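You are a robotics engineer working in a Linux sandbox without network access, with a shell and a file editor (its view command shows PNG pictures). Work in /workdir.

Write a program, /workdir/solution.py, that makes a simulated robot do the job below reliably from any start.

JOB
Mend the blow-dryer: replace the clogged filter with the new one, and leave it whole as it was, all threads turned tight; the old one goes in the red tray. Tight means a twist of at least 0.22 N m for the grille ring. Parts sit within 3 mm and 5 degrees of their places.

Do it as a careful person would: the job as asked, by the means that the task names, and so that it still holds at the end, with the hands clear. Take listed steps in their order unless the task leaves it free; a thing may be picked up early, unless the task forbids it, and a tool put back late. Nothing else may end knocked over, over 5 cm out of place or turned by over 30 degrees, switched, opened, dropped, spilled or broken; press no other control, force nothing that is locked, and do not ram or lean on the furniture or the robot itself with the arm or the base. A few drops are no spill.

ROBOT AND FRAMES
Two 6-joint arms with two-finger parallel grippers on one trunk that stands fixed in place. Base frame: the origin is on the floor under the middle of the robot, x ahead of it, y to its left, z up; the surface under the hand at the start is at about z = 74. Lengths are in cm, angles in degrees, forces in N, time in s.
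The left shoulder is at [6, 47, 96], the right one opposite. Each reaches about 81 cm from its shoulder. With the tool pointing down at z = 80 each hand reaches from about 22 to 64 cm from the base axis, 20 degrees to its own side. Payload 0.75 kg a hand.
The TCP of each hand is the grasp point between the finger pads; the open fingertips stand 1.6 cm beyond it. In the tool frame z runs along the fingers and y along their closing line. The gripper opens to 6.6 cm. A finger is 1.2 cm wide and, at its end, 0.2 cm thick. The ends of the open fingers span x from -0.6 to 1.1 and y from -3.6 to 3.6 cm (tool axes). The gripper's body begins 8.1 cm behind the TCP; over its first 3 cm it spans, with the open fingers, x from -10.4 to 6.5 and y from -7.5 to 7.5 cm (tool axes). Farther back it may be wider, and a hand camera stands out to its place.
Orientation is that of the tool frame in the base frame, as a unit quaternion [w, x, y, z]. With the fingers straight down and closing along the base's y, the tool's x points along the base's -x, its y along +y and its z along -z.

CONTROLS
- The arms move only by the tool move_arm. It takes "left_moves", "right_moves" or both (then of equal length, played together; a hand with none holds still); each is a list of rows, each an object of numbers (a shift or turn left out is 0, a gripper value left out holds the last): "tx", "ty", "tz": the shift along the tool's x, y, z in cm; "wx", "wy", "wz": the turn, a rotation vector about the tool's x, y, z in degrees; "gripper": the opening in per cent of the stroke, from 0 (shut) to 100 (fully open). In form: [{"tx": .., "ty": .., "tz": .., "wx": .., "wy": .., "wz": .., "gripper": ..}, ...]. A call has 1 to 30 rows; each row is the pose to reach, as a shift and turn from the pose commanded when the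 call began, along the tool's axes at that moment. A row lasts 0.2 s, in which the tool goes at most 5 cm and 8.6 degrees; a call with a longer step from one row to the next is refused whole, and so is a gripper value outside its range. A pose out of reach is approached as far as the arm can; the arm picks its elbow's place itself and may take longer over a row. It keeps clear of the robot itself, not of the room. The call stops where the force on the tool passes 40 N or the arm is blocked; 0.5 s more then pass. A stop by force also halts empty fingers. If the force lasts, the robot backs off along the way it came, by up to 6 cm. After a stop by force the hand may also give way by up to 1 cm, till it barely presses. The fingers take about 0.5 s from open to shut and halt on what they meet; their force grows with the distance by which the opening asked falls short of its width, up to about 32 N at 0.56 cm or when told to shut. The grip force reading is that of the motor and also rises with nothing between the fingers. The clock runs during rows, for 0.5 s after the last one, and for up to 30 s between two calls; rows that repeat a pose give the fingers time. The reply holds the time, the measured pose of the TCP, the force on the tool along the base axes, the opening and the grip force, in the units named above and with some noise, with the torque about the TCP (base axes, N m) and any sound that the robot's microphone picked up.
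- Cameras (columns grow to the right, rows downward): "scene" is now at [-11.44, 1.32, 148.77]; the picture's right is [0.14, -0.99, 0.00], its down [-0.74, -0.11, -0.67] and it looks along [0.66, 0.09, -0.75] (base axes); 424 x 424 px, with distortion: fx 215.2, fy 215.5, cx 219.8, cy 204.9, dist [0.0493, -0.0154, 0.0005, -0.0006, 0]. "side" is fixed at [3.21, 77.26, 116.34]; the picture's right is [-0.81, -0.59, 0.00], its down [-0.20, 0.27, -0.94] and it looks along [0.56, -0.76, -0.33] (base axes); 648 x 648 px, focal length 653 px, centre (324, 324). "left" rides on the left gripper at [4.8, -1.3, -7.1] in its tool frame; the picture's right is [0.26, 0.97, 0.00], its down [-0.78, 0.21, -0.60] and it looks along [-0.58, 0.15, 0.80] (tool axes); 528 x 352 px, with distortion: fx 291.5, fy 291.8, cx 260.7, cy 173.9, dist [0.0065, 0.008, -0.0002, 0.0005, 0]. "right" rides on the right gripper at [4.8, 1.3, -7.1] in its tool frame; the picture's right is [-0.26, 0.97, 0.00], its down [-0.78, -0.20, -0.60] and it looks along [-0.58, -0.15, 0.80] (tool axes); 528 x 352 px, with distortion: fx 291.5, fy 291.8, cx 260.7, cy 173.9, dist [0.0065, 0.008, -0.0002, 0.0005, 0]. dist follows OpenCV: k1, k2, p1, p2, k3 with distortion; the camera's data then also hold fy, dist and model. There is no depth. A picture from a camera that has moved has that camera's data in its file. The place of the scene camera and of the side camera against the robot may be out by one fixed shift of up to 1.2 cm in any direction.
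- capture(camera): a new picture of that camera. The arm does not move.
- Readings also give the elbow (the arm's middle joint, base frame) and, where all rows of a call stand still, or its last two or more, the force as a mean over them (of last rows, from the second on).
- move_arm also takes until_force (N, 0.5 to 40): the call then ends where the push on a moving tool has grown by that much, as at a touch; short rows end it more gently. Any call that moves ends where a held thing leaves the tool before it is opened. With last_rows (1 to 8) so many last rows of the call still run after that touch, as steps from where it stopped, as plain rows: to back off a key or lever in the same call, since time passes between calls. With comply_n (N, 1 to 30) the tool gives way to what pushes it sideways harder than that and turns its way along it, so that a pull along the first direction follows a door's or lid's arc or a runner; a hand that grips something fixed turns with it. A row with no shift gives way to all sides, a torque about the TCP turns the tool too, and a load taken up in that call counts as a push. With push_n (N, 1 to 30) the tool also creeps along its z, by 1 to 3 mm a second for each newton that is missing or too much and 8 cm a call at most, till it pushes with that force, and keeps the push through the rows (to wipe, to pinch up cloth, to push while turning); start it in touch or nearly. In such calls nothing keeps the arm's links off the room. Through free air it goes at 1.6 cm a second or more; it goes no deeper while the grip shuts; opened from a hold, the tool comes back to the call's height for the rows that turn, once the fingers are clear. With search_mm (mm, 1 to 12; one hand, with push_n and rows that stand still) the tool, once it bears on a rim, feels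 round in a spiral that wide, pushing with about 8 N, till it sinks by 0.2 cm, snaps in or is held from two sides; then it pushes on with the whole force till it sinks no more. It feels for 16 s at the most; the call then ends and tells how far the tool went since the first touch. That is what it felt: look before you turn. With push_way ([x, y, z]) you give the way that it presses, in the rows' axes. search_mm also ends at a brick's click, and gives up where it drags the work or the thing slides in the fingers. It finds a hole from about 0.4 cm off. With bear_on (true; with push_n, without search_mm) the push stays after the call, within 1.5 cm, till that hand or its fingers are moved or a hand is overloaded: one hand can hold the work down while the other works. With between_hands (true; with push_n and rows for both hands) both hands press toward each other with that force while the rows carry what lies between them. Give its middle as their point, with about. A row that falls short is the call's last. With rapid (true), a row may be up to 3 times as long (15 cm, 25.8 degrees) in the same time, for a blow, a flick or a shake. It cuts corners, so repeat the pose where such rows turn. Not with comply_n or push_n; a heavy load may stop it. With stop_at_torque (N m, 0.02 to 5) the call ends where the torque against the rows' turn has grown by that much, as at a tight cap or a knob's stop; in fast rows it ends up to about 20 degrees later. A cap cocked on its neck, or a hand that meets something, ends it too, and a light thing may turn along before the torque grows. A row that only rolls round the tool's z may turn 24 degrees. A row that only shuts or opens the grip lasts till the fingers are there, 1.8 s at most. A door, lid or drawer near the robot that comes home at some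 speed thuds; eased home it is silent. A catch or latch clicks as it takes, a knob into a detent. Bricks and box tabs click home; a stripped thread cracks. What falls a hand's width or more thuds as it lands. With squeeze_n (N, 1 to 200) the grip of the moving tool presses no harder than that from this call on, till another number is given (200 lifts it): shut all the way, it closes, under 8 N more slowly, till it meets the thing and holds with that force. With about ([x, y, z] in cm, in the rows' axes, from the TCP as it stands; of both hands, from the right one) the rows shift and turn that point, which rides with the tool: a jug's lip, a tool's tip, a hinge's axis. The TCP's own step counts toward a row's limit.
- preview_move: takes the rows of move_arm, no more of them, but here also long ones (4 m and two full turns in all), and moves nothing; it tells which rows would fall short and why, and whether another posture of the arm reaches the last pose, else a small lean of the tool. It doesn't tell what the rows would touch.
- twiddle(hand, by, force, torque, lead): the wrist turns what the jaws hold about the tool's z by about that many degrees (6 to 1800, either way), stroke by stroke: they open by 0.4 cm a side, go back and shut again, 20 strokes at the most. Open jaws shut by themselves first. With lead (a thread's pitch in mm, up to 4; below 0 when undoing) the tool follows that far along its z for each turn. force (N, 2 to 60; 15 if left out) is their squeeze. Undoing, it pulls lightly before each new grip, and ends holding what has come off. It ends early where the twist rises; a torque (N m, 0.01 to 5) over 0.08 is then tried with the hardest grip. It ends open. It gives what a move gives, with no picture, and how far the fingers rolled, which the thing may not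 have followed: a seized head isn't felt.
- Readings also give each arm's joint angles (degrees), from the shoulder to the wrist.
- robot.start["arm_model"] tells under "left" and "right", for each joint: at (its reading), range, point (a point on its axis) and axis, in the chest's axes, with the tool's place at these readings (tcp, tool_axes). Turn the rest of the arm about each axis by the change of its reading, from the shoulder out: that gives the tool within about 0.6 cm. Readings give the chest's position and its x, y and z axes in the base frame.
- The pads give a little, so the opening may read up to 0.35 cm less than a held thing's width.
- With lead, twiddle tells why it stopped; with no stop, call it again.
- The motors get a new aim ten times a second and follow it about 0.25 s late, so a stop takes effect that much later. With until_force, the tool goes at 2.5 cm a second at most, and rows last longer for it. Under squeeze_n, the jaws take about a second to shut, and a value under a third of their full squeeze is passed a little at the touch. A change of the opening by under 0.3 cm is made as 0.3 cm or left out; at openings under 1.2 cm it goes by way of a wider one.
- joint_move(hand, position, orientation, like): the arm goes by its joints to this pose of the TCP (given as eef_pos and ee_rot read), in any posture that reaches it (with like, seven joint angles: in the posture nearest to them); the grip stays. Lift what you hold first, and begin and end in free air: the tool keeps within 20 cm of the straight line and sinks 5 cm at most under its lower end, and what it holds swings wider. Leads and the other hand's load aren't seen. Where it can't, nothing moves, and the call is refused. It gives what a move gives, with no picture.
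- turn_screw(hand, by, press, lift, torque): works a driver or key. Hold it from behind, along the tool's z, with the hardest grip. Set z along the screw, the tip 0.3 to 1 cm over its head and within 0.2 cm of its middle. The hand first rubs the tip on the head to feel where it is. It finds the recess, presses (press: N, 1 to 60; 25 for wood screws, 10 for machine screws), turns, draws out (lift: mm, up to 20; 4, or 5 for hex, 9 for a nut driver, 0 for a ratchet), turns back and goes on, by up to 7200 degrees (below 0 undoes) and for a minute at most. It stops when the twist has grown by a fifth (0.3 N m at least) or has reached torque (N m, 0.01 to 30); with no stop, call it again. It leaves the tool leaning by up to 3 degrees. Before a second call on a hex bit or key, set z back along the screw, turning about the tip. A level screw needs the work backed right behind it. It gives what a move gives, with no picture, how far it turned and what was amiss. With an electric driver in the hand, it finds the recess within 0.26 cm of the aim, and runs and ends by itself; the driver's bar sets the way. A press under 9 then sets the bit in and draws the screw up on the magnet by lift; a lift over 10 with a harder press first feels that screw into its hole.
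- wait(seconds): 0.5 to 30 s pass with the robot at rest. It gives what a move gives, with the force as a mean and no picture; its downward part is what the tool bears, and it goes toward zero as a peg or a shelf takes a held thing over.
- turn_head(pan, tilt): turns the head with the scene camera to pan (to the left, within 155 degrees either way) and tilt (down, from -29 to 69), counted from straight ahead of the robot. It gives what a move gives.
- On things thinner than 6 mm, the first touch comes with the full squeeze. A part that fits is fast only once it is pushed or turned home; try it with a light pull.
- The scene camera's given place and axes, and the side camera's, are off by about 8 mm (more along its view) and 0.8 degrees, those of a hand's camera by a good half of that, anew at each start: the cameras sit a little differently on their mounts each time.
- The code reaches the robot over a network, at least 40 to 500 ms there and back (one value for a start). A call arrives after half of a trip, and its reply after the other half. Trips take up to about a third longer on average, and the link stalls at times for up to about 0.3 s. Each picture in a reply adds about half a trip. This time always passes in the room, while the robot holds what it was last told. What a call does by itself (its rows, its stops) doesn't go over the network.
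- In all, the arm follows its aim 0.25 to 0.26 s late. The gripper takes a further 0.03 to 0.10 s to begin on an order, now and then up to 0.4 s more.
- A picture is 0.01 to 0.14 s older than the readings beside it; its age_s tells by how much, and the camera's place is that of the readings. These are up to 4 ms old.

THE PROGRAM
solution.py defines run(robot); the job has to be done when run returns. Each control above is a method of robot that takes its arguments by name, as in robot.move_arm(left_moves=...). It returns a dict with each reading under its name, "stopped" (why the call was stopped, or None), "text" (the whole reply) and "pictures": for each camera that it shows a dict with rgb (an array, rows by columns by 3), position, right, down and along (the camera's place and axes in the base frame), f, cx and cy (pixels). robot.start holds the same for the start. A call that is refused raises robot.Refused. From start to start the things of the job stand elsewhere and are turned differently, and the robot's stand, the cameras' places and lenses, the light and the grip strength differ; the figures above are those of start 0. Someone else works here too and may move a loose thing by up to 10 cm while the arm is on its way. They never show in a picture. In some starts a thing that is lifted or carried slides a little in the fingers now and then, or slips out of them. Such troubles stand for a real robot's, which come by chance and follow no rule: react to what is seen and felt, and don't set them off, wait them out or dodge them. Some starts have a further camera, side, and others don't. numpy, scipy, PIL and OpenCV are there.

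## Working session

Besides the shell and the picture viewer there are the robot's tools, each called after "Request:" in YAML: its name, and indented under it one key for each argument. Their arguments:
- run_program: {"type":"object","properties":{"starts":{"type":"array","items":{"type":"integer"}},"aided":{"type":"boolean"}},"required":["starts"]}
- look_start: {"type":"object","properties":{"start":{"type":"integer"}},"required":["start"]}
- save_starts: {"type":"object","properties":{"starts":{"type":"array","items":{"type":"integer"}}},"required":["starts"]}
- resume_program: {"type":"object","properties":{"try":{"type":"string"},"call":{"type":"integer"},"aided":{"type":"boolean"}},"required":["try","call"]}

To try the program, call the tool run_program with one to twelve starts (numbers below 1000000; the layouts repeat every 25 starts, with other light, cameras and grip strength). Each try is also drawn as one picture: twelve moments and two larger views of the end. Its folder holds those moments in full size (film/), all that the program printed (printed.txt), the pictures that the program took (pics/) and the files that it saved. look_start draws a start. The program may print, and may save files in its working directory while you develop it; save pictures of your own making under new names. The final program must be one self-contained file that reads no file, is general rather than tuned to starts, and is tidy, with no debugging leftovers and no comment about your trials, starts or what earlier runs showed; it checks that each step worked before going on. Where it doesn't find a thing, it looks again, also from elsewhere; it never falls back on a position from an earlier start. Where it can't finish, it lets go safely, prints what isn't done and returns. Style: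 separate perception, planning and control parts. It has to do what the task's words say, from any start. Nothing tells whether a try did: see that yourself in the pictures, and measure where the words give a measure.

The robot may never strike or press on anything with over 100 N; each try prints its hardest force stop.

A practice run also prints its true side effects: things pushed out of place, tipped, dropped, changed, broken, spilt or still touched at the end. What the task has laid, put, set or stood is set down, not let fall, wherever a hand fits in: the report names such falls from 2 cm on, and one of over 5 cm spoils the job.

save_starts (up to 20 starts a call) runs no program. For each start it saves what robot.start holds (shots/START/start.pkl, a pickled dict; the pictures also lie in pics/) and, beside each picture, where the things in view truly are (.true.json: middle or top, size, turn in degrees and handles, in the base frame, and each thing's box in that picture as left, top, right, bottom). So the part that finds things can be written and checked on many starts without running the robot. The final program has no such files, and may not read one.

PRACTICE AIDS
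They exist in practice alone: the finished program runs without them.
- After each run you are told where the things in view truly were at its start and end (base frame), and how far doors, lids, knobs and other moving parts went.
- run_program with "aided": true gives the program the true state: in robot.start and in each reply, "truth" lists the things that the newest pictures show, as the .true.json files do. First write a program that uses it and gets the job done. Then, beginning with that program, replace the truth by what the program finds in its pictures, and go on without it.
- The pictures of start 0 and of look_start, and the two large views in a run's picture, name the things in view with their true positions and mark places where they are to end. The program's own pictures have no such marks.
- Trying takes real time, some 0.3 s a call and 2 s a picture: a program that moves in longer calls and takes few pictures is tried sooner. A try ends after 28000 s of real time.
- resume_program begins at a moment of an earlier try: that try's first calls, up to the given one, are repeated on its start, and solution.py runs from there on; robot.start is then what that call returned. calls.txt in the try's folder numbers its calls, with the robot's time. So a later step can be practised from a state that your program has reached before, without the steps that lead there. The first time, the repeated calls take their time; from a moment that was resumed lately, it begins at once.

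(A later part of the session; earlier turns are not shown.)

```bash
cd /workdir && cat src/3_perception.py
```

```text
# ======================================================================================
# Perception
# ======================================================================================

def sample(image, pixels):
    pixels = pixels.astype(np.float32)
    return cv2.remap(image, pixels[..., 0], pixels[..., 1], cv2.INTER_LINEAR,
                     borderMode=cv2.BORDER_REPLICATE)


class Picture:
    """A camera picture with its lens, its pose and a mask of what the gripper hides."""

    def __init__(self, data):
        self.rgb = np.asarray(data['rgb'], np.float32)
        self.size = np.array(self.rgb.shape[1::-1])
        self.focal = np.array([data['f'], data.get('fy', data['f'])])
        self.centre = np.array([data['cx'], data['cy']])
        self.distortion = data.get('dist', np.zeros(5))
        left, _, right = np.linalg.svd(np.c_[data['right'], data['down'], data['along']])
        self.pose = frame(data['position'], left @ right)
        self.hidden = np.ones(self.rgb.shape[:2], np.uint8)
        self.hidden[3:-3, 3:-3] = 0

    def plane_points(self, points, pose):
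        seen = transform(inv(self.pose) @ pose, points)
        return seen[..., :2] / np.maximum(seen[..., 2:], .1)

    def pixels(self, points, pose=np.eye(4)):
        x, y = np.moveaxis(self.plane_points(points, pose), -1, 0)
        k1, k2, p1, p2, k3 = self.distortion
        r2 = np.minimum(x * x + y * y, 2.5)
        gain = 1 + r2 * (k1 + r2 * (k2 + r2 * k3))
        bent = [x * gain + 2 * p1 * x * y + p2 * (r2 + 2 * x * x),
                y * gain + 2 * p2 * x * y + p1 * (r2 + 2 * y * y)]
        return np.stack(bent, -1) * self.focal + self.centre

    def pixels_and_normals(self, points, tangents, pose):
        pixels = self.pixels(points, pose)
        along = unit(self.pixels(points + 1e-3 * tangents, pose) - pixels)
        return pixels, along[:, ::-1] * [1, -1]

    def hide(self, points, pose, margin):
        outline = cv2.convexHull(np.round(self.pixels(points, pose)).astype(np.int32))
        cv2.fillConvexPoly(self.hidden, outline, 1)
        cv2.polylines(self.hidden, [outline], True, 1, 2 * margin)

    @cached_property
    def tones(self):
        """Brightness and two colour differences, with the mat's green stressed."""
        return self.rgb @ np.array([[.55, .55, .55], [-1.3, 2.6, -1.3], [.7, 0, -.7]], 'f').T

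    @cached_property
    def grain(self):
        """The slope of the tones that noise alone gives."""
        slopes = np.diff(cv2.GaussianBlur(self.tones, (0, 0), .9), axis=1)
        return float(np.median(norm(slopes, axis=2)))

    @cached_property
    def edge_maps(self):
        """For eight directions, how clearly an edge with that normal lies near each pixel."""
        tones = cv2.GaussianBlur(self.tones, (0, 0), 1.2)
        gain = 20 / (tones[..., :1] + 50)
        across, down = (cv2.Sobel(tones, -1, *order) * gain for order in ((1, 0), (0, 1)))
        slopes = [norm(across * np.cos(a) + down * np.sin(a), axis=2)
                  for a in np.arange(8) * np.pi / 8]
        clear = [np.clip((slopes[k] - 2 * slopes[k - 4]) / 8, 0, 1).astype('f') for k in range(8)]
        return np.array([cv2.GaussianBlur(cv2.dilate(c, None), (0, 0), 1.5) for c in clear])

    @cached_property
    def against_mat(self):
        """Brightness, greenness and redness of each pixel as logarithms, 0 for the bare mat."""
        red, green, blue = np.moveaxis(np.log(cv2.GaussianBlur(self.rgb, (0, 0), .7) + 8), 2, 0)
        looks = np.dstack([(red + green + blue) / 3, green - (red + blue) / 2, red - blue])
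        greenest = looks[..., 1] > .7 * np.percentile(looks[..., 1], 95)
        return looks - np.median(looks[greenest], axis=0)

    def nearest_edges(self, pixels, normals, reach):
        """The best edge along each normal within reach, and whether it is a clear one."""
        steps = np.arange(-reach - 2, reach + 2.01, .5)
        lines = pixels[:, None] + normals[:, None] * steps[:, None]
        aside = (normals[:, ::-1] * [1, -1])[:, None]
        profiles = np.mean([sample(self.tones, lines + k * aside) for k in (-1, 0, 1)], axis=0)
        slopes = 2 * norm(gaussian_filter1d(profiles, 1.4, axis=1, order=1), axis=2)
        before, at, after, steps = slopes[:, :-2], slopes[:, 1:-1], slopes[:, 2:], steps[1:-1]
        peaks = (at >= before) & (at > after) & (abs(steps) <= reach)
        best = np.arange(len(at)), (peaks * at * np.exp(-.5 * (steps / reach) ** 2)).argmax(1)
        bend = np.minimum((before - 2 * at + after)[best], -1e-6)
        offsets = np.clip(steps[best[1]] + .25 * (before - after)[best] / bend, -reach, reach)
        clear = peaks[best] & (at[best] > 2 + 2.5 * self.grain)
        return pixels + normals * offsets[:, None], clear


@dataclass
class Fit:
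    pose: np.ndarray
    score: float    # the share of the shape's edges that the picture bears out


def along_loop(pixels, loop, gap):
    """Evenly spaced places on a closed run of points: from, to and share of the way."""
    ahead = np.roll(loop, -1)
    lengths = np.minimum(norm(pixels[ahead] - pixels[loop], axis=1), 800)
    starts = np.r_[0, np.cumsum(lengths)]
    marks = np.arange(gap / 2, starts[-1], gap)
    k = np.searchsorted(starts, marks, 'right') - 1
    return loop[k], ahead[k], ((marks - starts[k]) / lengths[k])[:, None]


def visible_edges(picture, shape, pose, hidden, gap=3):
    """Points on those edges of the shape that the camera sees, and their tangents."""
    hidden, points, tangents = hidden.copy(), [], []
    for solid in shape:
        pixels = picture.pixels(solid.points, pose)
        flat = (300 * picture.plane_points(solid.points, pose)).astype(np.float32)
        outline = cv2.convexHull(flat, returnPoints=False).ravel()
        for loop in (outline,) * solid.outlined + solid.loops:
            start, end, share = along_loop(pixels, loop, gap)
            ahead = solid.points[end] - solid.points[start]
            spots = solid.points[start] + share * ahead
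            at = np.clip(picture.pixels(spots, pose) + .5, 0, picture.size - 1).astype(int)
            free = hidden[at[:, 1], at[:, 0]] == 0
            points.append(spots[free])
            tangents.append(ahead[free])
        corners = np.round(pixels[outline]).astype(np.int32)
        cv2.fillPoly(hidden, [corners], 1)
        cv2.polylines(hidden, [corners], True, 1, 4)
    return np.vstack(points), np.vstack(tangents)


def refine(picture, shape, expected, change, spread):
    """Draw the shape's edges onto those of the picture, starting from a changed pose."""
    for reach in (5, 4, 3, 2, 2):
        pose = nudged(expected, change)
        points, tangents = visible_edges(picture, shape, pose, picture.hidden)
        if len(points) < 20:
            return Fit(pose, 0.)
        pixels, normals = picture.pixels_and_normals(points, tangents, pose)
        found, clear = picture.nearest_edges(pixels, normals, reach)

        def misses(trial):
            return ((picture.pixels(points, nudged(expected, trial)) - found) * normals)[clear].sum(1)

        change = robust_fit(misses, change, spread, outlier=.5 * reach, noise=1.)
    return Fit(nudged(expected, change), np.sum(abs(misses(change)) < .8) / (len(points) + 8))


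def locate(picture, shape, expected, shift, turn, depth=None):
    """Fit a shape that lies within about shift and turn of the expected pose."""
    depth = shift if depth is None else depth
    spread = np.array([shift, shift, depth, turn, turn, turn]) / 2
    sight = expected[:3, 3] - picture.pose[:3, 3]
    span = int(np.clip(shift * picture.focal[0] / norm(sight), 6, 70)) // 2 * 2
    points, tangents = visible_edges(picture, shape, expected, 0 * picture.hidden, gap=5)
    if len(points) < 10:
        return Fit(expected, 0.)
    maps = np.pad(np.where(picture.hidden, .2, picture.edge_maps),
                  [(0, 0), (2 * span,) * 2, (2 * span,) * 2], constant_values=.2)
    windows = np.lib.stride_tricks.sliding_window_view(maps, (2 * span + 1,) * 2, (1, 2))
    guesses = []
    for draw in [np.zeros(4), *np.random.default_rng(0).normal(size=(120, 4))]:
        change = np.r_[draw[0] * spread[2] * unit(sight), draw[1:] * spread[3:]]
        pixels, normals = picture.pixels_and_normals(points, tangents, nudged(expected, change))
        directions = np.round(np.arctan2(normals[:, 1], normals[:, 0]) * 8 / np.pi).astype(int) % 8
        at = np.clip(pixels + span + .5, 0, picture.size + 2 * span - 1).astype(int)
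        scores = windows[directions, at[:, 1], at[:, 0], ::2, ::2].mean(0)
        offset = 2 * np.array(np.unravel_index(scores.argmax(), scores.shape))[::-1] - span
        distance = (sight + change[:3]) @ picture.pose[:3, 2]
        change[:3] += picture.pose[:3, :2] @ (offset / picture.focal) * distance
        guesses.append((scores.max(), change))
    guesses.sort(key=lambda guess: -guess[0])
    starts = [np.zeros(6)] + [change for _, change in guesses[:4]]
    return max((refine(picture, shape, expected, change, spread) for change in starts),
               key=lambda fit: fit.score)


def locate_fingers(picture, tool, opening):
    """Fit the tool's pose to the fingers' edges in the picture of its own camera."""
    points, tangents = [], []
    for side, (start, end, count) in product((-1, 1), FINGER_EDGES):
        line = np.linspace(start, end, count + 2)[1:-1] + [0, opening / 2, 0]
        points.extend(line * [1, side, 1])
        tangents.extend([np.subtract(end, start) * [side, 1, side]] * count)
    points, tangents = np.array(points), np.array(tangents)
    in_camera = inv(picture.pose) @ tool

    def tool_at(change):
        return nudged(picture.pose, change) @ in_camera

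    shifts = np.array(list(product(np.linspace(-1.3, 1.3, 27), repeat=3)))
    pixels = picture.pixels(transform(tool, points) + shifts[:, None])
    _, normals = picture.pixels_and_normals(points, tangents, tool)
    light = cv2.GaussianBlur(np.log(picture.rgb.mean(2) + 15), (0, 0), 2)
    contrast = sample(light, pixels + 3 * normals) - sample(light, pixels - 3 * normals)
    change = np.r_[shifts[abs(np.clip(contrast, -.7, .7).mean(1)).argmax()], 0, 0, 0]
    for reach in (8, 4, 2, 2):
        pixels, normals = picture.pixels_and_normals(points, tangents, tool_at(change))
        found, clear = picture.nearest_edges(pixels, normals, reach)
        clear &= np.all((pixels > 4) & (pixels < picture.size - 5), axis=1)

        def misses(trial):
            return ((picture.pixels(points, tool_at(trial)) - found) * normals)[clear].sum(1)

        change = robust_fit(misses, change, [.4] * 6, outlier=.5 * reach, noise=.2)
    return Fit(tool_at(change), np.sum(abs(misses(change)) < .5) / len(points))


CELL = .25
GRID = np.stack(np.meshgrid(np.arange(10, 85, CELL), np.arange(-50, 75, CELL), indexing='ij'), -1)


def cell_of(places):
    cells = np.round((np.asarray(places)[..., :2] - GRID[0, 0]) / CELL).astype(int)
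    return tuple(np.moveaxis(np.clip(cells, 0, np.array(GRID.shape[:2]) - 1), -1, 0))


class TopView:
    """A picture laid out on GRID as if all that it shows were at one height over the table."""

    def __init__(self, picture, height=0.):
        pixels = picture.pixels(np.dstack([GRID, np.full(GRID.shape[:2], TABLE + height)]))
        self.seen = sample(picture.hidden, pixels) == 0
        self.bright, green, red = np.moveaxis(sample(picture.against_mat, pixels), 2, 0)
        self.mat = (green > -.085) & (red < .3) & (self.bright > -1)
        self.red = (green < -.42) & (red > .75)
        self.wood = (green < -.1) & (red > .55) & ~self.red
        self.cream = (red > .2) & (red < .6) & (self.bright > .1)
        self.black = ~self.mat & ~self.red & (self.bright < -.4)

    def share(self, values, inner, outer):
        """Around each cell, the mean of the values that are seen between two radii."""
        steps = CELL * np.arange(-int(outer / CELL), int(outer / CELL) + 1)
        radii = np.hypot(steps, steps[:, None])
        kernel = ((radii >= inner) & (radii <= outer)).astype(np.float32)
        total, seen = (cv2.filter2D(layer.astype(np.float32), -1, kernel)
                       for layer in (values * self.seen, self.seen))
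        return total / np.maximum(seen, .6 * kernel.sum())


def best_places(scores, least, count):
    """The places of the highest peaks of a map over GRID."""
    scores, places = scores.copy(), []
    while len(places) < count and scores.max() > least:
        places.append(GRID[np.unravel_index(scores.argmax(), scores.shape)])
        scores[norm(GRID - places[-1], axis=2) < 4] = -np.inf
    return places


def spot_part(picture, part, near):
    """Places where something of the part's size and shade lies on the mat, likeliest first."""
    inner, outer, height = part.face
    view = TopView(picture, height)
    scores = view.share(~view.mat, inner, outer - .15) - view.share(~view.mat, outer + .5, outer + 1.3)
    if inner:
        scores -= view.share(~view.mat, 0, inner - .9)
    shade = np.exp(view.share(view.bright, inner, outer - .5))
    scores *= (part.shade[0] < shade) & (shade < part.shade[1])
    return best_places(np.where(scores > .55, scores - .004 * norm(GRID - near[:2], axis=2), 0), 0, 3)


def spot_tray(picture):
    view = TopView(picture, TRAY_RIM / 2)
    return next(iter(best_places(view.share(view.red, 0, 7.5), .45, 1)), None)


def spot_dryer(picture):
    """The dryer's rough pose from the colours of its grille, body, handle and cradle."""
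    marks = (('black', 15.8, [(0, 0)] * 3 + [(1, 0), (-1, 0), (0, 1), (0, -1)]),
             ('cream', 10.5, [(0, y) for y in (2, 0, -2, -4, -8, -10, -13)]),
             ('cream', 7., [(0, 0), (1.5, 0), (-1.5, 0), (0, 1.5), (0, -1.5)]),
             ('wood', .7, list(product((-3, 0, 3), (3.5, -5, -9, -13.5)))))
    layers = [(cv2.blur(getattr(TopView(picture, height), colour).astype('f'), (5, 5)), places)
              for colour, height, places in marks]
    best = Fit(np.eye(4), 0.)
    for yaw in range(-180, 180, 4):
        axes = rotation(yaw * UP)
        scores = np.mean([np.roll(layer, np.round(-axes[:2, :2] @ place / CELL).astype(int), (0, 1))
                          for layer, places in layers for place in places], axis=0)
        for place in best_places(scores, best.score, 1):
            best = Fit(frame([*place, TABLE + NECK_HEIGHT], axes), scores.max())
    return best
```

```bash
cd /workdir && cat src/4_planning.py src/5_control.py
```

```text
# ======================================================================================
# Planning
# ======================================================================================

SHOULDER, ROLL = 1, 5
ROLL_LIMIT = 165.
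CRUISE_HEIGHT = TABLE + NECK_HEIGHT + 6.8


class Arm:
    """The kinematics of one arm."""
    REAL_JOINTS = [0, 1, 3, 4, 5, 6]
    WRIST_LENGTH = 20.
    WRIST_REACH = 60.1

    def __init__(self, start, side):
        model = start['arm_model'][side]
        chest = frame(start['chest position'], np.transpose(start['chest axes']))
        self.rest = np.array(model['at'])[self.REAL_JOINTS]
        self.points = transform(chest, model['point'])[self.REAL_JOINTS]
        self.axes = unit(np.array(model['axis'])[self.REAL_JOINTS] @ chest[:3, :3].T)
        self.tool = chest @ frame(model['tcp'], np.transpose(model['tool_axes']))
        self.tool[:3, :3] = rotation(rotation_vector(self.tool[:3, :3]))
        self.shoulder = np.r_[self.points[0, :2], self.points[SHOULDER, 2]]

    def pose_and_slopes(self, joints):
        """The tool's pose, and its shift and turn for one degree of each joint."""
        pose, points, axes = np.eye(4), [], []
        for point, axis, angle in zip(self.points, self.axes, joints - self.rest):
            points.append(transform(pose, point))
            axes.append(pose[:3, :3] @ axis)
            turn = rotation(axis * angle)
            pose = pose @ frame(point - turn @ point, turn)
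        pose = pose @ self.tool
        return pose, np.c_[np.radians(np.cross(axes, pose[:3, 3] - points)), axes].T

    def pose(self, joints):
        return self.pose_and_slopes(joints)[0]

    def solve(self, goal, joints, locked=()):
        """The joint angles near the given ones for a pose; its place counts most."""
        weights = np.array([1, 1, 1, .03, .03, .03])
        for _ in range(20):
            pose, slopes = self.pose_and_slopes(joints)
            slopes[:, list(locked)] = 0
            miss = np.r_[goal[:3, 3] - pose[:3, 3], rotation_vector(goal[:3, :3] @ pose[:3, :3].T)]
            step = np.linalg.lstsq(slopes * weights[:, None], miss * weights, rcond=1e-5)[0]
            joints = joints + step / max(1, abs(step).max() / 15)
            if abs(step).max() < 1e-3:
                break
        return joints

    def distance(self, places):
        return norm(np.asarray(places)[..., :2] - self.shoulder[:2], axis=-1)

    def bearing(self, place):
        return np.degrees(np.arctan2(*(place[:2] - self.shoulder[:2])[::-1]))

    def serves(self, places, margin=0.):
        """Whether the hand gets to these places on the table from above."""
        return (self.distance(places) > 17 + margin) & (self.distance(places) < 60 - margin)

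    def within_reach(self, pose):
        """The pose, leaning away from the shoulder as far as the arm's length needs."""
        outward = rotation(.5 * unit(np.cross(pose[:3, 3] - self.shoulder, UP)))
        for _ in range(90):
            if norm(transform(pose, [0, 0, -self.WRIST_LENGTH]) - self.shoulder) < self.WRIST_REACH:
                break
            pose = frame(pose[:3, 3], outward @ pose[:3, :3])
        return pose

    def line(self, joints, goal, step):
        """Joint angles along a straight way to the goal; a long roll is made beforehand."""
        start, goal = self.pose(joints), self.within_reach(goal)
        way, lean = goal[:3, 3] - start[:3, 3], swing(start[:3, 2], goal[:3, 2])
        count = int(max(norm(way) / step, norm(lean) / 4)) + 1
        path = [joints]
        for share in np.linspace(0, 1, count + 1)[1:]:
            pose = self.within_reach(nudged(start, share * np.r_[way, lean]))
            path.append(self.solve(pose, path[-1]))
        path = np.array(path)
        end, slopes = self.pose_and_slopes(path[-1])
        rest = rotation_vector(goal[:3, :3] @ end[:3, :3].T) @ slopes[3:, ROLL]
        last = np.clip((path[-1, ROLL] + rest + 180) % 360 - 180, -ROLL_LIMIT - 5, ROLL_LIMIT + 5)
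        early = last - path[-1, ROLL] - np.clip(last - path[-1, ROLL], -6 * count, 6 * count)
        path[:, ROLL] += np.linspace(early, last - path[-1, ROLL], count + 1)
        return list(path[0 if early else 1:])


def tool_over(place, height, yaw=0.):
    return frame([*place[:2], height], rotation(yaw * UP) @ FINGERS_DOWN)


def yaw_of(tool):
    return np.degrees(np.arctan2(-tool[1, 0], -tool[0, 0]))


def grip_pose(part, pose, yaw, gap=0.):
    """The tool's pose for taking a part that lies at pose, or gap short of that."""
    axes = rotation(swing(UP, pose[:3, 2])) @ rotation(yaw * UP)
    return frame(pose[:3, 3] + axes @ (part.grip_point + gap * UP), axes @ FINGERS_DOWN)


def holding_pose(tool, in_tool, position, axis):
    """The tool's pose that brings what it holds to a position, upright along an axis."""
    axes = rotation(swing((tool @ in_tool)[:3, 2], axis)) @ tool[:3, :3]
    return frame(position - axes @ in_tool[:3, 3], axes)


def distance_to_dryer(places, dryer):
    """From the line through the dryer's body and handle, seen from above."""
    local = (np.asarray(places)[..., :2] - dryer[:2, 3]) @ dryer[:2, :2]
    return np.hypot(local[..., 0], local[..., 1] - np.clip(local[..., 1], -13, 0))


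def route(start, goal, dryer):
    """Poses that lead to the goal, at cruising height wherever the way is near the dryer."""
    places = np.linspace(start[:3, 3], goal[:3, 3], 60)
    near = places[distance_to_dryer(places, dryer) < 11]
    if not len(near) or norm((places[-1] - places[0])[:2]) < 2:
        return [goal]
    corners = [frame([x, y, max(z, CRUISE_HEIGHT)], pose[:3, :3])
               for (x, y, z), pose in ((near[0], start), (near[-1], goal))]
    return corners + [goal]


def free_place(view, dryer, arms):
    """A bare place on the mat, handy to the dryer, that all these arms get to."""
    room = CELL * distance_transform_edt(view.mat & view.seen)
    scores = np.minimum(np.minimum(room, distance_to_dryer(GRID, dryer) - 8), 9)
    scores *= np.all([arm.serves(GRID, margin=4) for arm in arms], axis=0)
    handy = np.where(scores > 5, scores - .04 * norm(GRID - dryer[:2, 3], axis=2), 0)
    return next(iter(best_places(handy, 0, 1)), None)


def clear_yaw(view, dryer, arm, place):
    """The turn of the hand that keeps its body farthest from the things around a place."""
    heights = 2. + 2 * CELL * distance_transform_edt(~view.mat & ~view.red)
    heights[distance_to_dryer(GRID, dryer) < 2.7] = 12.
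    heights[norm(GRID - dryer[:2, 3], axis=2) < 3.8] = 17.
    around = norm(GRID - place[:2], axis=2) < 16

    def merit(yaw):
        body = transform(tool_over(place, TABLE + 2.5, yaw), GRIPPER_BODY)[:, None]
        gaps = np.hypot(norm(body[..., :2] - GRID[around], axis=2),
                        np.maximum(body[..., 2] - heights[around], 0))
        return min(gaps.min(), 3.) - .004 * abs(yaw)

    return max((yaw for yaw in range(-180, 180, 10)
                if abs(yaw - arm.bearing(place)) < ROLL_LIMIT - 10), key=merit)


# ======================================================================================
# Control
# ======================================================================================

class Unfinished(Exception):
    """The job cannot go on."""


class Slipped(Exception):
    """A part has left the fingers."""


class Hand:
    """One arm with its gripper and camera; it makes up for friction and for the tool's lean."""

    def __init__(self, robot, side):
        self.robot, self.side = robot, side
        self.arm = Arm(robot.start, side)
        self.lean = np.eye(3)   # from the tool's axes as read to its true ones
        self.leans = []         # (position, lean) wherever it has been measured
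        self.part = None        # what it holds
        self.in_tool = None     # and that part's pose in the tool frame
        # Where each joint stops against its command, after moving backward and forward.
        self.lags = np.array([[.2, 1.9, .1, .2, .45, .3], [-.1, -.35, -.55, -.2, -.2, -.3]])
        self.note(robot.start)
        self.command = self.joints
        self.mount = self.given_mount = inv(self.tool) @ Picture(robot.start['pictures'][side]).pose

    def note(self, reply):
        read = {name: reply[f'{self.side}_{name}'] for name in (
            'eef_pos', 'ee_rot', 'joint angles', 'contact_force', 'wrist_torque', 'gripper_width')}
        pose = frame(read['eef_pos'], Rotation.from_quat(np.roll(read['ee_rot'], -1)).as_matrix())
        self.joints = self.arm.solve(pose, np.array(read['joint angles'])[Arm.REAL_JOINTS])
        self.press = read['contact_force'][2]
        self.twist = read['wrist_torque'][2]
        self.width = read['gripper_width']

    @property
    def tool(self):
        pose = self.arm.pose(self.joints)
        return frame(pose[:3, 3], self.lean @ pose[:3, :3])

    def as_read(self, pose):
        return frame(pose[:3, 3], self.lean.T @ pose[:3, :3])

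    def level(self, pose):
        """Take the tool's lean from a thing that stands upright; gives the thing's righted pose."""
        before = self.tool
        self.lean = rotation(swing(pose[:3, 2], UP)) @ self.lean
        self.leans = [known for known in self.leans if norm(known[0] - pose[:3, 3]) > 5]
        self.leans.append((pose[:3, 3], self.lean))
        return self.tool @ inv(before) @ pose

    def expect_lean(self, position):
        if self.leans:
            self.lean = min(self.leans, key=lambda known: norm(known[0] - position))[1]

    def send(self, commands, **options):
        """Play joint commands as rows of the allowed length; tells whether the arm was stopped."""
        rows, origin, last = [], inv(self.arm.pose(self.command)), self.command
        grip = {'gripper': options.pop('gripper')} if 'gripper' in options else {}
        steps = []
        for command in commands:
            change = inv(self.arm.pose(last)) @ self.arm.pose(command)
            turn = max(abs(command - last)[ROLL], norm(rotation_vector(change[:3, :3])))
            most = 23 if np.allclose(command[:ROLL], last[:ROLL]) else 8
            count = int(max(norm(change[:3, 3]) / 4.5, turn / most)) + 1
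            steps.extend(np.linspace(last, command, count + 1)[1:])
            last = command
        for step in steps[:30]:
            change = origin @ self.arm.pose(step)
            values = np.r_[change[:3, 3], rotation_vector(change[:3, :3])].tolist()
            rows.append(dict(zip(('tx', 'ty', 'tz', 'wx', 'wy', 'wz'), values), **grip))
        reply = self.robot.move_arm(**{f'{self.side}_moves': rows}, **options)
        self.note(reply)
        self.command = self.joints if reply['stopped'] else steps[:30][-1]
        if self.part and self.width < self.part.grip_width - .7:
            self.part = None
            raise Slipped
        if reply['stopped'] or len(steps) <= 30:
            return bool(reply['stopped'])
        return self.send(steps[30:], **options)

    def follow(self, path):
        """Lead the joints along a path, each command ahead by what friction holds back."""
        lag, last, commands = self.joints - self.command, self.joints, []
        run = np.zeros(6)
        for joints in path:
            run = np.where(run * (joints - last) >= 0, run, 0) + joints - last
            lag = np.where(abs(run) > .4, np.where(run > 0, self.lags[1], self.lags[0]), lag)
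            commands.append(joints - lag)
            last = joints
        if abs(last - self.joints)[SHOULDER] < 1e-6:
            commands[-1][SHOULDER] = last[SHOULDER] - self.lags[:, SHOULDER].mean()
        if self.send(commands + commands[-1:] * (len(commands) > 2)):
            return
        for joint in np.flatnonzero(abs(run) > .8):
            side = int(run[joint] > 0)
            error = (self.joints - self.command)[joint] - self.lags[side, joint]
            self.lags[side, joint] += .6 * np.clip(error, -.6, .6)

    def move(self, *goals, step=3.):
        path = [self.joints]
        for goal in goals:
            path += self.arm.line(path[-1], self.as_read(goal), step)
        self.follow(path[1:])

    def settle(self, goal, tolerance=.1, tries=3):
        """Go to a pose nearby and correct what is left, sparing the sticky shoulder small steps."""
        target = self.arm.within_reach(self.as_read(goal))
        for _ in range(tries):
            change = self.arm.solve(target, self.joints) - self.joints
            miss = goal[:3, 3] - self.tool[:3, 3]
            if norm(miss[:2]) < tolerance and abs(miss[2]) < max(tolerance, .15) and abs(change).max() < 3:
                return
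            if abs(change[SHOULDER]) > 1.2 or norm(miss) > 1 or abs(change[ROLL]) > 20:
                self.move(goal, step=1.2)
            else:
                self.follow([self.arm.solve(target, self.joints, locked=[SHOULDER])])

    def sink(self, depth):
        """Go down by the shoulder alone, which leaves the place across the way undisturbed."""
        joints = self.joints.copy()
        joints[SHOULDER] -= depth / self.arm.pose_and_slopes(joints)[1][2, SHOULDER]
        self.follow([joints])

    def nudge(self, shift):
        """Shift the command, keeping whatever push it has."""
        goal = frame(shift) @ self.arm.pose(self.joints)
        self.send([self.command + self.arm.solve(goal, self.joints) - self.joints])

    def touch_down(self, most, way=-UP):
        """Go on in short steps until the hand bears on something."""
        for _ in range(int(most / .35) + 1):
            if self.press > 6:
                break
            self.nudge(.35 * way)
        return self.press > 6

    def roll(self, angle, rise=0., step=8., **options):
        """Turn the tool about its axis, to the left as seen from above."""
        goal = self.arm.pose(self.joints) @ frame([0, 0, -rise])
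        end = self.command + self.arm.solve(goal, self.joints) - self.joints
        end[ROLL] += angle
        return self.send(np.linspace(self.command, end, int(abs(angle) / step) + 2)[1:], **options)

    def open(self, width):
        self.part = None
        if abs(self.width - width) > .2:
            self.send([self.command], gripper=min(100., 100 * width / FULL_OPENING))

    def take(self, part, pose):
        """Shut the fingers on a part that lies at pose; tells whether they hold it."""
        self.send([self.command], gripper=0.)
        if abs(self.width - part.grip_width) < .45:
            self.part, self.in_tool = part, inv(self.tool) @ pose
            self.in_tool[1, 3] = 0
        return self.part is not None

    def look(self):
        picture = Picture(self.robot.capture(camera=self.side)['pictures'][self.side])
        self.joints = self.arm.solve(picture.pose @ inv(self.given_mount), self.joints)
        picture.pose = self.tool @ self.mount
        for side, body in product((-1, 1), FINGER_BODIES):
            picture.hide((body + [0, self.width / 2, 0]) * [1, side, 1], self.tool, 5)
        return picture

    def calibrate(self, picture):
        """Find how the camera sits on the hand; tells whether the fingers showed clearly."""
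        fit = locate_fingers(picture, picture.pose @ inv(self.mount), self.width)
        if fit.score > .75:
            self.mount = inv(fit.pose) @ picture.pose
        return fit.score > .75
```

```bash
cd /workdir && cat src/6_job.py src/9_dev.py; cat dev/ed.py dev/w.py dev/fits.py dev/u.py
```

```text
# ======================================================================================
# The job
# ======================================================================================

GOOD_FIT = .5
TIGHT_TWIST = .5    # N m as read, which holds the wrist's friction too


class Repair:
    def __init__(self, robot):
        self.robot = robot
        self.left, self.right = Hand(robot, 'left'), Hand(robot, 'right')
        self.dryer = None
        self.ring_height = RING_HOME
        self.scene_shift = np.zeros(3)
        self.places = {}    # where each loose part was last seen

    # ---- looking

    def scene(self):
        picture = Picture(self.robot.capture(camera='scene')['pictures']['scene'])
        picture.pose[:3, 3] += self.scene_shift
        self.table = TopView(picture)
        return picture

    def see_dryer(self, shape):
        picture = self.left.look()
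        fit = locate(picture, shape, self.dryer, shift=1.2, turn=4)
        if fit.score < GOOD_FIT:
            raise Unfinished('the dryer is not seen clearly')
        self.dryer = fit.pose
        return picture

    def see_held(self, hand):
        picture = hand.look()
        fit = locate(picture, hand.part.shape, hand.tool @ hand.in_tool, shift=.7, turn=10)
        if fit.score > .35:
            hand.in_tool = inv(hand.tool) @ fit.pose
        for solid in hand.part.shape:
            picture.hide(solid.points, hand.tool @ hand.in_tool, 3)
        return picture

    def on_neck(self, height):
        return self.dryer @ frame(height * UP)

    # ---- moving about

    def go(self, hand, goal):
        hand.expect_lean(goal[:3, 3] - 6 * UP)
        hand.move(*route(hand.tool, goal, self.dryer))

    def stand_by(self, hand):
        place = hand.arm.shoulder[:2] * [1, .8] + [26, 0]
        hand.move(frame([*hand.tool[:2, 3], max(hand.tool[2, 3], CRUISE_HEIGHT)], hand.tool[:3, :3]),
                  tool_over(place, TABLE + 28))

    def back_off(self, hand, distance):
        hand.move(hand.tool @ frame([0, 0, -distance]), step=1.2)

    # ---- steps

    def find_dryer(self):
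        for hand in (self.left, self.right):
            hand.calibrate(Picture(self.robot.start['pictures'][hand.side]))
        self.stand_by(self.right)
        rough = self.dryer = spot_dryer(self.scene()).pose
        self.go(self.left, tool_over(rough[:2, 3] - [5, 0], CRUISE_HEIGHT + 3))
        fit = locate(self.left.look(), whole_dryer(RING_HOME) + CRADLE, rough, shift=4, turn=7, depth=1.5)
        self.dryer = self.left.level(fit.pose)
        self.left.move(tool_over(self.dryer[:2, 3] - [3, 0], CRUISE_HEIGHT))
        fit = locate(self.left.look(), whole_dryer(RING_HOME) + CRADLE, self.dryer, shift=1.2, turn=4)
        self.dryer = self.left.level(fit.pose)
        self.scene_shift[:2] = (self.dryer - rough)[:2, 3]

    def grip_ring(self, roll):
        hand = self.left
        yaw = roll + hand.arm.bearing(self.dryer[:3, 3])
        hand.move(grip_pose(RING, self.on_neck(self.ring_height), yaw, 2.7))
        self.see_dryer(whole_dryer(self.ring_height))
        pose = self.on_neck(self.ring_height)
        hand.settle(grip_pose(RING, pose, yaw, 1.4), .15, 2)
        hand.settle(grip_pose(RING, pose, yaw))
        if not hand.take(RING, pose):
            raise Unfinished('the ring could not be gripped')

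    def unscrew_ring(self):
        hand = self.left
        self.scene()
        for stroke in range(3):
            self.grip_ring(-ROLL_LIMIT)
            angle = ROLL_LIMIT - hand.joints[ROLL]
            hand.roll(angle, THREAD_PITCH * angle / 360)
            self.ring_height += THREAD_PITCH * angle / 360
            if stroke < 2:
                hand.open(FULL_OPENING)
                self.back_off(hand, 2.7)
        self.lift_off(RING)
        self.set_aside(hand, [hand.arm])

    def lift_off(self, part):
        hand = self.left
        hand.move(frame((part.entry - part.seat + .8) * self.dryer[:3, 2]) @ hand.tool, step=.5)
        self.see_held(hand)

    def take_out(self, part, shape, arms):
        hand = self.left
        hand.open(max(hand.width, part.opening))
        self.go(hand, grip_pose(part, self.on_neck(part.seat), 0, 4))
        self.see_dryer(shape)
        self.scene()
        hand.open(part.opening)
        hand.settle(grip_pose(part, self.on_neck(part.seat), 0, 1.7), .2, 2)
        self.see_dryer(shape)
        hand.settle(grip_pose(part, self.on_neck(part.seat), 0))
        if not hand.take(part, self.on_neck(part.seat)):
            raise Unfinished(f'the {part.name} could not be gripped')
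        self.lift_off(part)
        self.set_aside(hand, arms)

    def set_aside(self, hand, arms):
        part = hand.part
        place = free_place(self.table, self.dryer, arms)
        yaw = clear_yaw(self.table, self.dryer, hand.arm, place)
        self.go(hand, tool_over(place, TABLE + 9, yaw))
        self.see_held(hand)
        self.set_down(hand, [*place, TABLE])
        pose = self.see_on_table(hand, part, place)

    def set_down(self, hand, position):
        part = hand.part
        hand.move(holding_pose(hand.tool, hand.in_tool, position + 1.2 * UP, UP), step=1.5)
        hand.touch_down(3.5)
        hand.open(part.opening)
        self.places[part] = (hand.tool @ hand.in_tool)[:3, 3]
        self.back_off(hand, 6)

    def see_on_table(self, hand, part, near):
        picture = hand.look()
        for place in spot_part(picture, part, near):
            fit = locate(picture, part.shape, frame([*place, TABLE]), shift=1.5, turn=6, depth=2)
            if fit.score > GOOD_FIT:
                pose = hand.level(fit.pose)
                self.places[part] = pose[:3, 3]
                return pose
        return None

    def pick_up(self, hand, part):
        picture = self.scene()
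        place = self.places[part] if part in self.places else spot_part(picture, part, self.dryer[:3, 3])[0]
        yaw = clear_yaw(self.table, self.dryer, hand.arm, place)
        hand.open(max(part.opening, 5))
        self.go(hand, tool_over(place, TABLE + 11, yaw) @ frame([2, 0, 0]))
        pose = self.see_on_table(hand, part, place)
        hand.move(grip_pose(part, pose, yaw, 2.2), step=2)
        pose = self.see_on_table(hand, part, pose[:3, 3])
        hand.open(part.opening)
        hand.settle(grip_pose(part, pose, yaw, 1.5), .2, 2)
        hand.settle(grip_pose(part, pose, yaw))
        if not hand.take(part, pose):
            raise Unfinished(f'the {part.name} could not be gripped')
        self.back_off(hand, 4)
        self.see_held(hand)

    def insert(self, part, shape):
        hand = self.left

        def hold_at(height):
            return holding_pose(hand.tool, hand.in_tool, self.on_neck(height)[:3, 3], self.dryer[:3, 2])

        def watch():
            fit = locate(self.see_held(hand), shape, self.dryer, shift=.5, turn=1.5)
            if fit.score > GOOD_FIT:
                self.dryer = fit.pose
            return inv(self.dryer) @ hand.tool @ hand.in_tool

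        self.go(hand, grip_pose(part, self.on_neck(part.entry), 0, 3))
        note('rel high', watch())
        for attempt in range(4):
            hand.settle(hold_at(part.entry + .5), .15, 2)
            note('rel low', watch())
            hand.settle(hold_at(part.entry + .3), .04, 8)
            note('rel fine', watch())
            hand.sink(.7)
            rel = watch()
            note('rel sunk', rel)
            if rel[2, 3] + 2.2 * np.radians(tilt(rel)) < part.entry - .1:
                break
        hand.touch_down(rel[2, 3] - part.seat + .3, -self.dryer[:3, 2])
        note('rel down', watch())
        hand.open(part.opening)
        self.back_off(hand, 2.7)

    def screw_ring(self):
        hand = self.left
        self.ring_height = RING.seat
        for stroke in range(5):
            self.grip_ring(ROLL_LIMIT)
            hand.touch_down(.7)
            before = hand.joints[ROLL]
            angle = -ROLL_LIMIT - before
            stopped = hand.roll(angle, THREAD_PITCH * angle / 360, step=6, stop_at_torque=.15)
            self.ring_height = max(RING_HOME, self.ring_height + THREAD_PITCH * (hand.joints[ROLL] - before) / 360)
            if stopped:
                for _ in range(12):
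                    hand.roll(-2.5)
                    if hand.twist > TIGHT_TWIST:
                        break
            tight = hand.twist > TIGHT_TWIST
            hand.open(FULL_OPENING)
            self.back_off(hand, 2.7)
            if tight:
                break
        self.see_dryer(whole_dryer(RING_HOME))

    def deliver(self):
        hand = self.right
        self.stand_by(self.left)
        tray = spot_tray(self.scene())
        self.pick_up(hand, OLD_FILTER)
        yaw = clear_yaw(self.table, self.dryer, hand.arm, tray)
        self.go(hand, tool_over(tray, TABLE + 16, yaw))
        tray = spot_tray(self.see_held(hand))
        hand.move(tool_over(tray, TABLE + 8, yaw))
        self.see_held(hand)
        self.set_down(hand, [*tray, TABLE + TRAY_FLOOR])
        hand.look()
        self.stand_by(hand)

    def do(self):
        self.find_dryer()
        self.unscrew_ring()
        self.take_out(GRILLE, COVERED_DRYER, [self.left.arm])
        self.take_out(OLD_FILTER, OPEN_DRYER, [self.left.arm, self.right.arm])
        for part, shape, after in ((NEW_FILTER, OPEN_DRYER, OPEN_DRYER), (GRILLE, OPEN_DRYER, COVERED_DRYER), (RING, COVERED_DRYER, None)):
            self.pick_up(self.left, part)
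            self.insert(part, shape)
            if after:
                self.see_dryer(after)
        self.screw_ring()
        self.deliver()


def run(robot):
    Repair(robot).do()


# ---- development wrapper (not part of the final file)
import pickle as _pk, traceback as _tb, sys as _sys
np.set_printoptions(precision=2,suppress=True,linewidth=220)
RESUME=None
LOG=[];FITS=[];_F=open('out.txt','w');_T={}
def note(*a):
    print(*[(f'{x[:3,3]} tilt{swing(UP,x[:3,2]*np.sign(x[2,2]))[:2].round(1)}' if isinstance(x,np.ndarray) and x.shape==(4,4) else x) for x in a],file=_F,flush=True)
def _stack():
    n=[f.name for f in _tb.extract_stack()]; n=n[len(n)-n[::-1].index('run'):]
    return '>'.join(x for x in n if x not in ('do','call','_stack','send','follow','<lambda>','<genexpr>','locate'))
class _Proxy:
    def __init__(s,r): 
        s._r=r; s._old=_pk.load(open(f'/workdir/runs/{RESUME[0]}/log.pkl','rb'))[:RESUME[1]+1] if RESUME else []
        s.start=s._old[0][2] if RESUME else r.start; s.Refused=r.Refused; LOG.append(('start',None,s.start))
    def __getattr__(s,name):
        def call(**k):
            o=s._old[len(LOG)][2] if len(LOG)<len(s._old) else getattr(s._r,name)(**k)
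            if len(LOG)<len(s._old): assert s._old[len(LOG)][0].startswith(name),('replay differs',len(LOG),name,s._old[len(LOG)][0])
            st=_stack(); LOG.append((name+':'+st,k,dict(o)))
            for t in o.get('truth') or []: _T[t['name']]=t
            if name=='move_arm':
                h='left' if 'left_moves' in k else 'right'; p=np.array(o[h+'_eef_pos'])
                tr=' '.join(f"{n[:2]}{t['centre']}y{t['yaw']:.0f}t{t['tilt']}" for n,t in _T.items() if 'centre' in t and norm(p-t['centre'])<6)
                ex={a:b for a,b in o.items() if not a.startswith(('left','right','chest','head')) and a not in ('text','time','stopped','truth','pictures','taken')}
                note(len(LOG)-1,o['time'],st,len(k[h+'_moves']),p,'q6',o[h+'_joint angles'][6],'w',o[h+'_gripper_width'],'Fz',o[h+'_contact_force'][2],'Tz',o[h+'_wrist_torque'][2],tr,'STOP '+o['stopped'] if o['stopped'] else '',ex or '')
            return o
        return call
_locate=locate
def locate(picture,shape,expected,*a,**k):
    f=_locate(picture,shape,expected,*a,**k); i=max(j for j,l in enumerate(LOG) if l[2].get('pictures') and not 'scene' in l[2]['pictures'] or j==0)
    FITS.append(dict(i=i,tag=_stack(),cam=picture.pose.copy(),hidden=np.packbits(picture.hidden),shape=[(s.points,s.loops,s.outlined) for s in shape],expected=expected,a=a,k=k,pose=f.pose,score=f.score))
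    note('   fit',len(FITS)-1,'pic',i,_stack().split('>')[-1],len(shape),f'{f.score:.2f}',f.pose,'d',f.pose[:3,3]-expected[:3,3]); return f
_run=run
def run(robot):
    try: _run(_Proxy(robot))
    except BaseException: note(_tb.format_exc()); print(_tb.format_exc()[-900:])
    finally: _pk.dump(LOG,open('log.pkl','wb')); _pk.dump(FITS,open('fits.pkl','wb'))
def sub(f,*pairs):
    f='/workdir/src/'+f; s=open(f).read()
    for a,b in pairs:
        assert s.count(a)==1,(a,s.count(a)); s=s.replace(a,b)
    open(f,'w').write(s)
import sys,glob,time; sys.path.insert(0,'/workdir/dev')
from u import *
exec(''.join(open(f).read() for f in sorted(glob.glob('/workdir/src/[1-8]_*.py'))))
np.set_printoptions(precision=2,suppress=True,linewidth=170)
def shot(i): return pickle.load(open(f'/workdir/shots/{i}/start.pkl','rb'))
def truth0(i):
    import json; t={}
    for f in glob.glob(f'/workdir/shots/{i}/**/*.true.json',recursive=True):
        d=json.load(open(f)); d=d if isinstance(d,list) else d.get('things',d)
        for x in d: t[x['name']]=x
    return t
def overlay(p,items,s=2,crop=None):
    I=p.rgb.astype(np.uint8).copy(); I[...,2]=np.where(p.hidden>0,np.minimum(I[...,2].astype(int)+40,255),I[...,2])
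    I=cv2.resize(I,None,fx=s,fy=s,interpolation=cv2.INTER_CUBIC)
    for (shape,pose),col in zip(items,[(255,0,0),(255,0,255),(255,255,0)]):
        for q in p.pixels(visible_edges(p,shape,pose,p.hidden)[0],pose): cv2.circle(I,tuple(np.floor((q+.5)*s).astype(int).tolist()),1,col,-1)
    if crop: I=I[crop[1]*s:crop[3]*s,crop[0]*s:crop[2]*s]
    return I
from w import *
def getfits(run,s=None):
    d=sorted(glob.glob(f'/workdir/runs/{int(run):03d}_'+("*" if s is None else f"start{s}")))[0]
    L=pickle.load(open(d+'/log.pkl','rb')); F=pickle.load(open(d+'/fits.pkl','rb'))
    for f in F:
        f['shape']=[Solid(*x) for x in f['shape']]; o=L[f['i']][2]; f['data']=list(o['pictures'].values())[0]; f['truth']={t['name']:t for t in o.get('truth') or []}
    return L,F
def pic(f):
    p=Picture(f['data']); p.pose=f['cam']; p.hidden=np.unpackbits(f['hidden']).reshape(p.hidden.shape); return p
def label(I,t): cv2.putText(I,t,(5,18),0,.55,(0,0,0),3); cv2.putText(I,t,(5,18),0,.55,(255,255,0),1); return I
if __name__=='__main__':
    run,s=sys.argv[1],sys.argv[2]; L,F=getfits(run,s); ks=eval(sys.argv[3]) if len(sys.argv)>3 else range(len(F)); full=len(sys.argv)>4
    sheet([label(overlay(pic(F[k]),[(F[k]['shape'],F[k]['pose'])],2,None if full else (150,0,390,260)),f"{k} {F[k]['tag'].split('>')[-1]} {F[k]['score']:.2f}") for k in ks],2 if full else 4,'/workdir/tmp/a.png',.9 if full else 1)
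import pickle,cv2,numpy as np,glob,sys
def load(run,s=None):
    d=sorted(glob.glob(f'/workdir/runs/{int(run):03d}_'+("*" if s is None else f"start{s}")))[0]
    return pickle.load(open(d+'/log.pkl','rb'))
def pics(L,cam=None,tag=None):
    out=[];last=None
    for i,(n,k,o) in enumerate(L):
        if 'left_eef_pos' in o: last=o
        for c,p in o.get('pictures',{}).items():
            if (cam is None or c==cam) and (tag is None or tag in n):
                p=dict(p); p['read']=last; p['i']=i; p['tag']=n; p['cam']=c; p['truth']=o.get('truth'); out.append(p)
    return out
def sheet(ims,cols,path,scale=1):
    ims=[cv2.resize(i,None,fx=scale,fy=scale,interpolation=cv2.INTER_CUBIC if scale>1 else cv2.INTER_AREA) for i in ims]
    h=max(i.shape[0] for i in ims);w=max(i.shape[1] for i in ims)
    rows=(len(ims)+cols-1)//cols
    S=np.zeros((rows*h,cols*w,3),np.uint8)
    for k,i in enumerate(ims): S[k//cols*h:k//cols*h+i.shape[0],k%cols*w:k%cols*w+i.shape[1]]=i
    cv2.imwrite(path,S[...,::-1])
def zoom(img,x0,y0,x1,y1,s=5,grid=10,gamma=1):
    c=img[y0:y1,x0:x1]
    if gamma!=1: c=(255*(c/255.)**gamma).astype(np.uint8)
    z=cv2.resize(c,None,fx=s,fy=s,interpolation=cv2.INTER_CUBIC).copy()
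    if grid:
        for x in range((x0//grid+1)*grid,x1,grid):
            X=int((x-x0+.5)*s); cv2.line(z,(X,0),(X,6),(255,255,0)); 
            if x%(2*grid)==0: cv2.putText(z,str(x),(X-12,18),0,.4,(255,255,0))
            for y in range((y0//grid+1)*grid,y1,grid): z[int((y-y0+.5)*s),X]=(255,0,255)
        for y in range((y0//grid+1)*grid,y1,grid):
            Y=int((y-y0+.5)*s); cv2.line(z,(0,Y),(6,Y),(255,255,0))
            if y%(2*grid)==0: cv2.putText(z,str(y),(8,Y+4),0,.4,(255,255,0))
    return z
```

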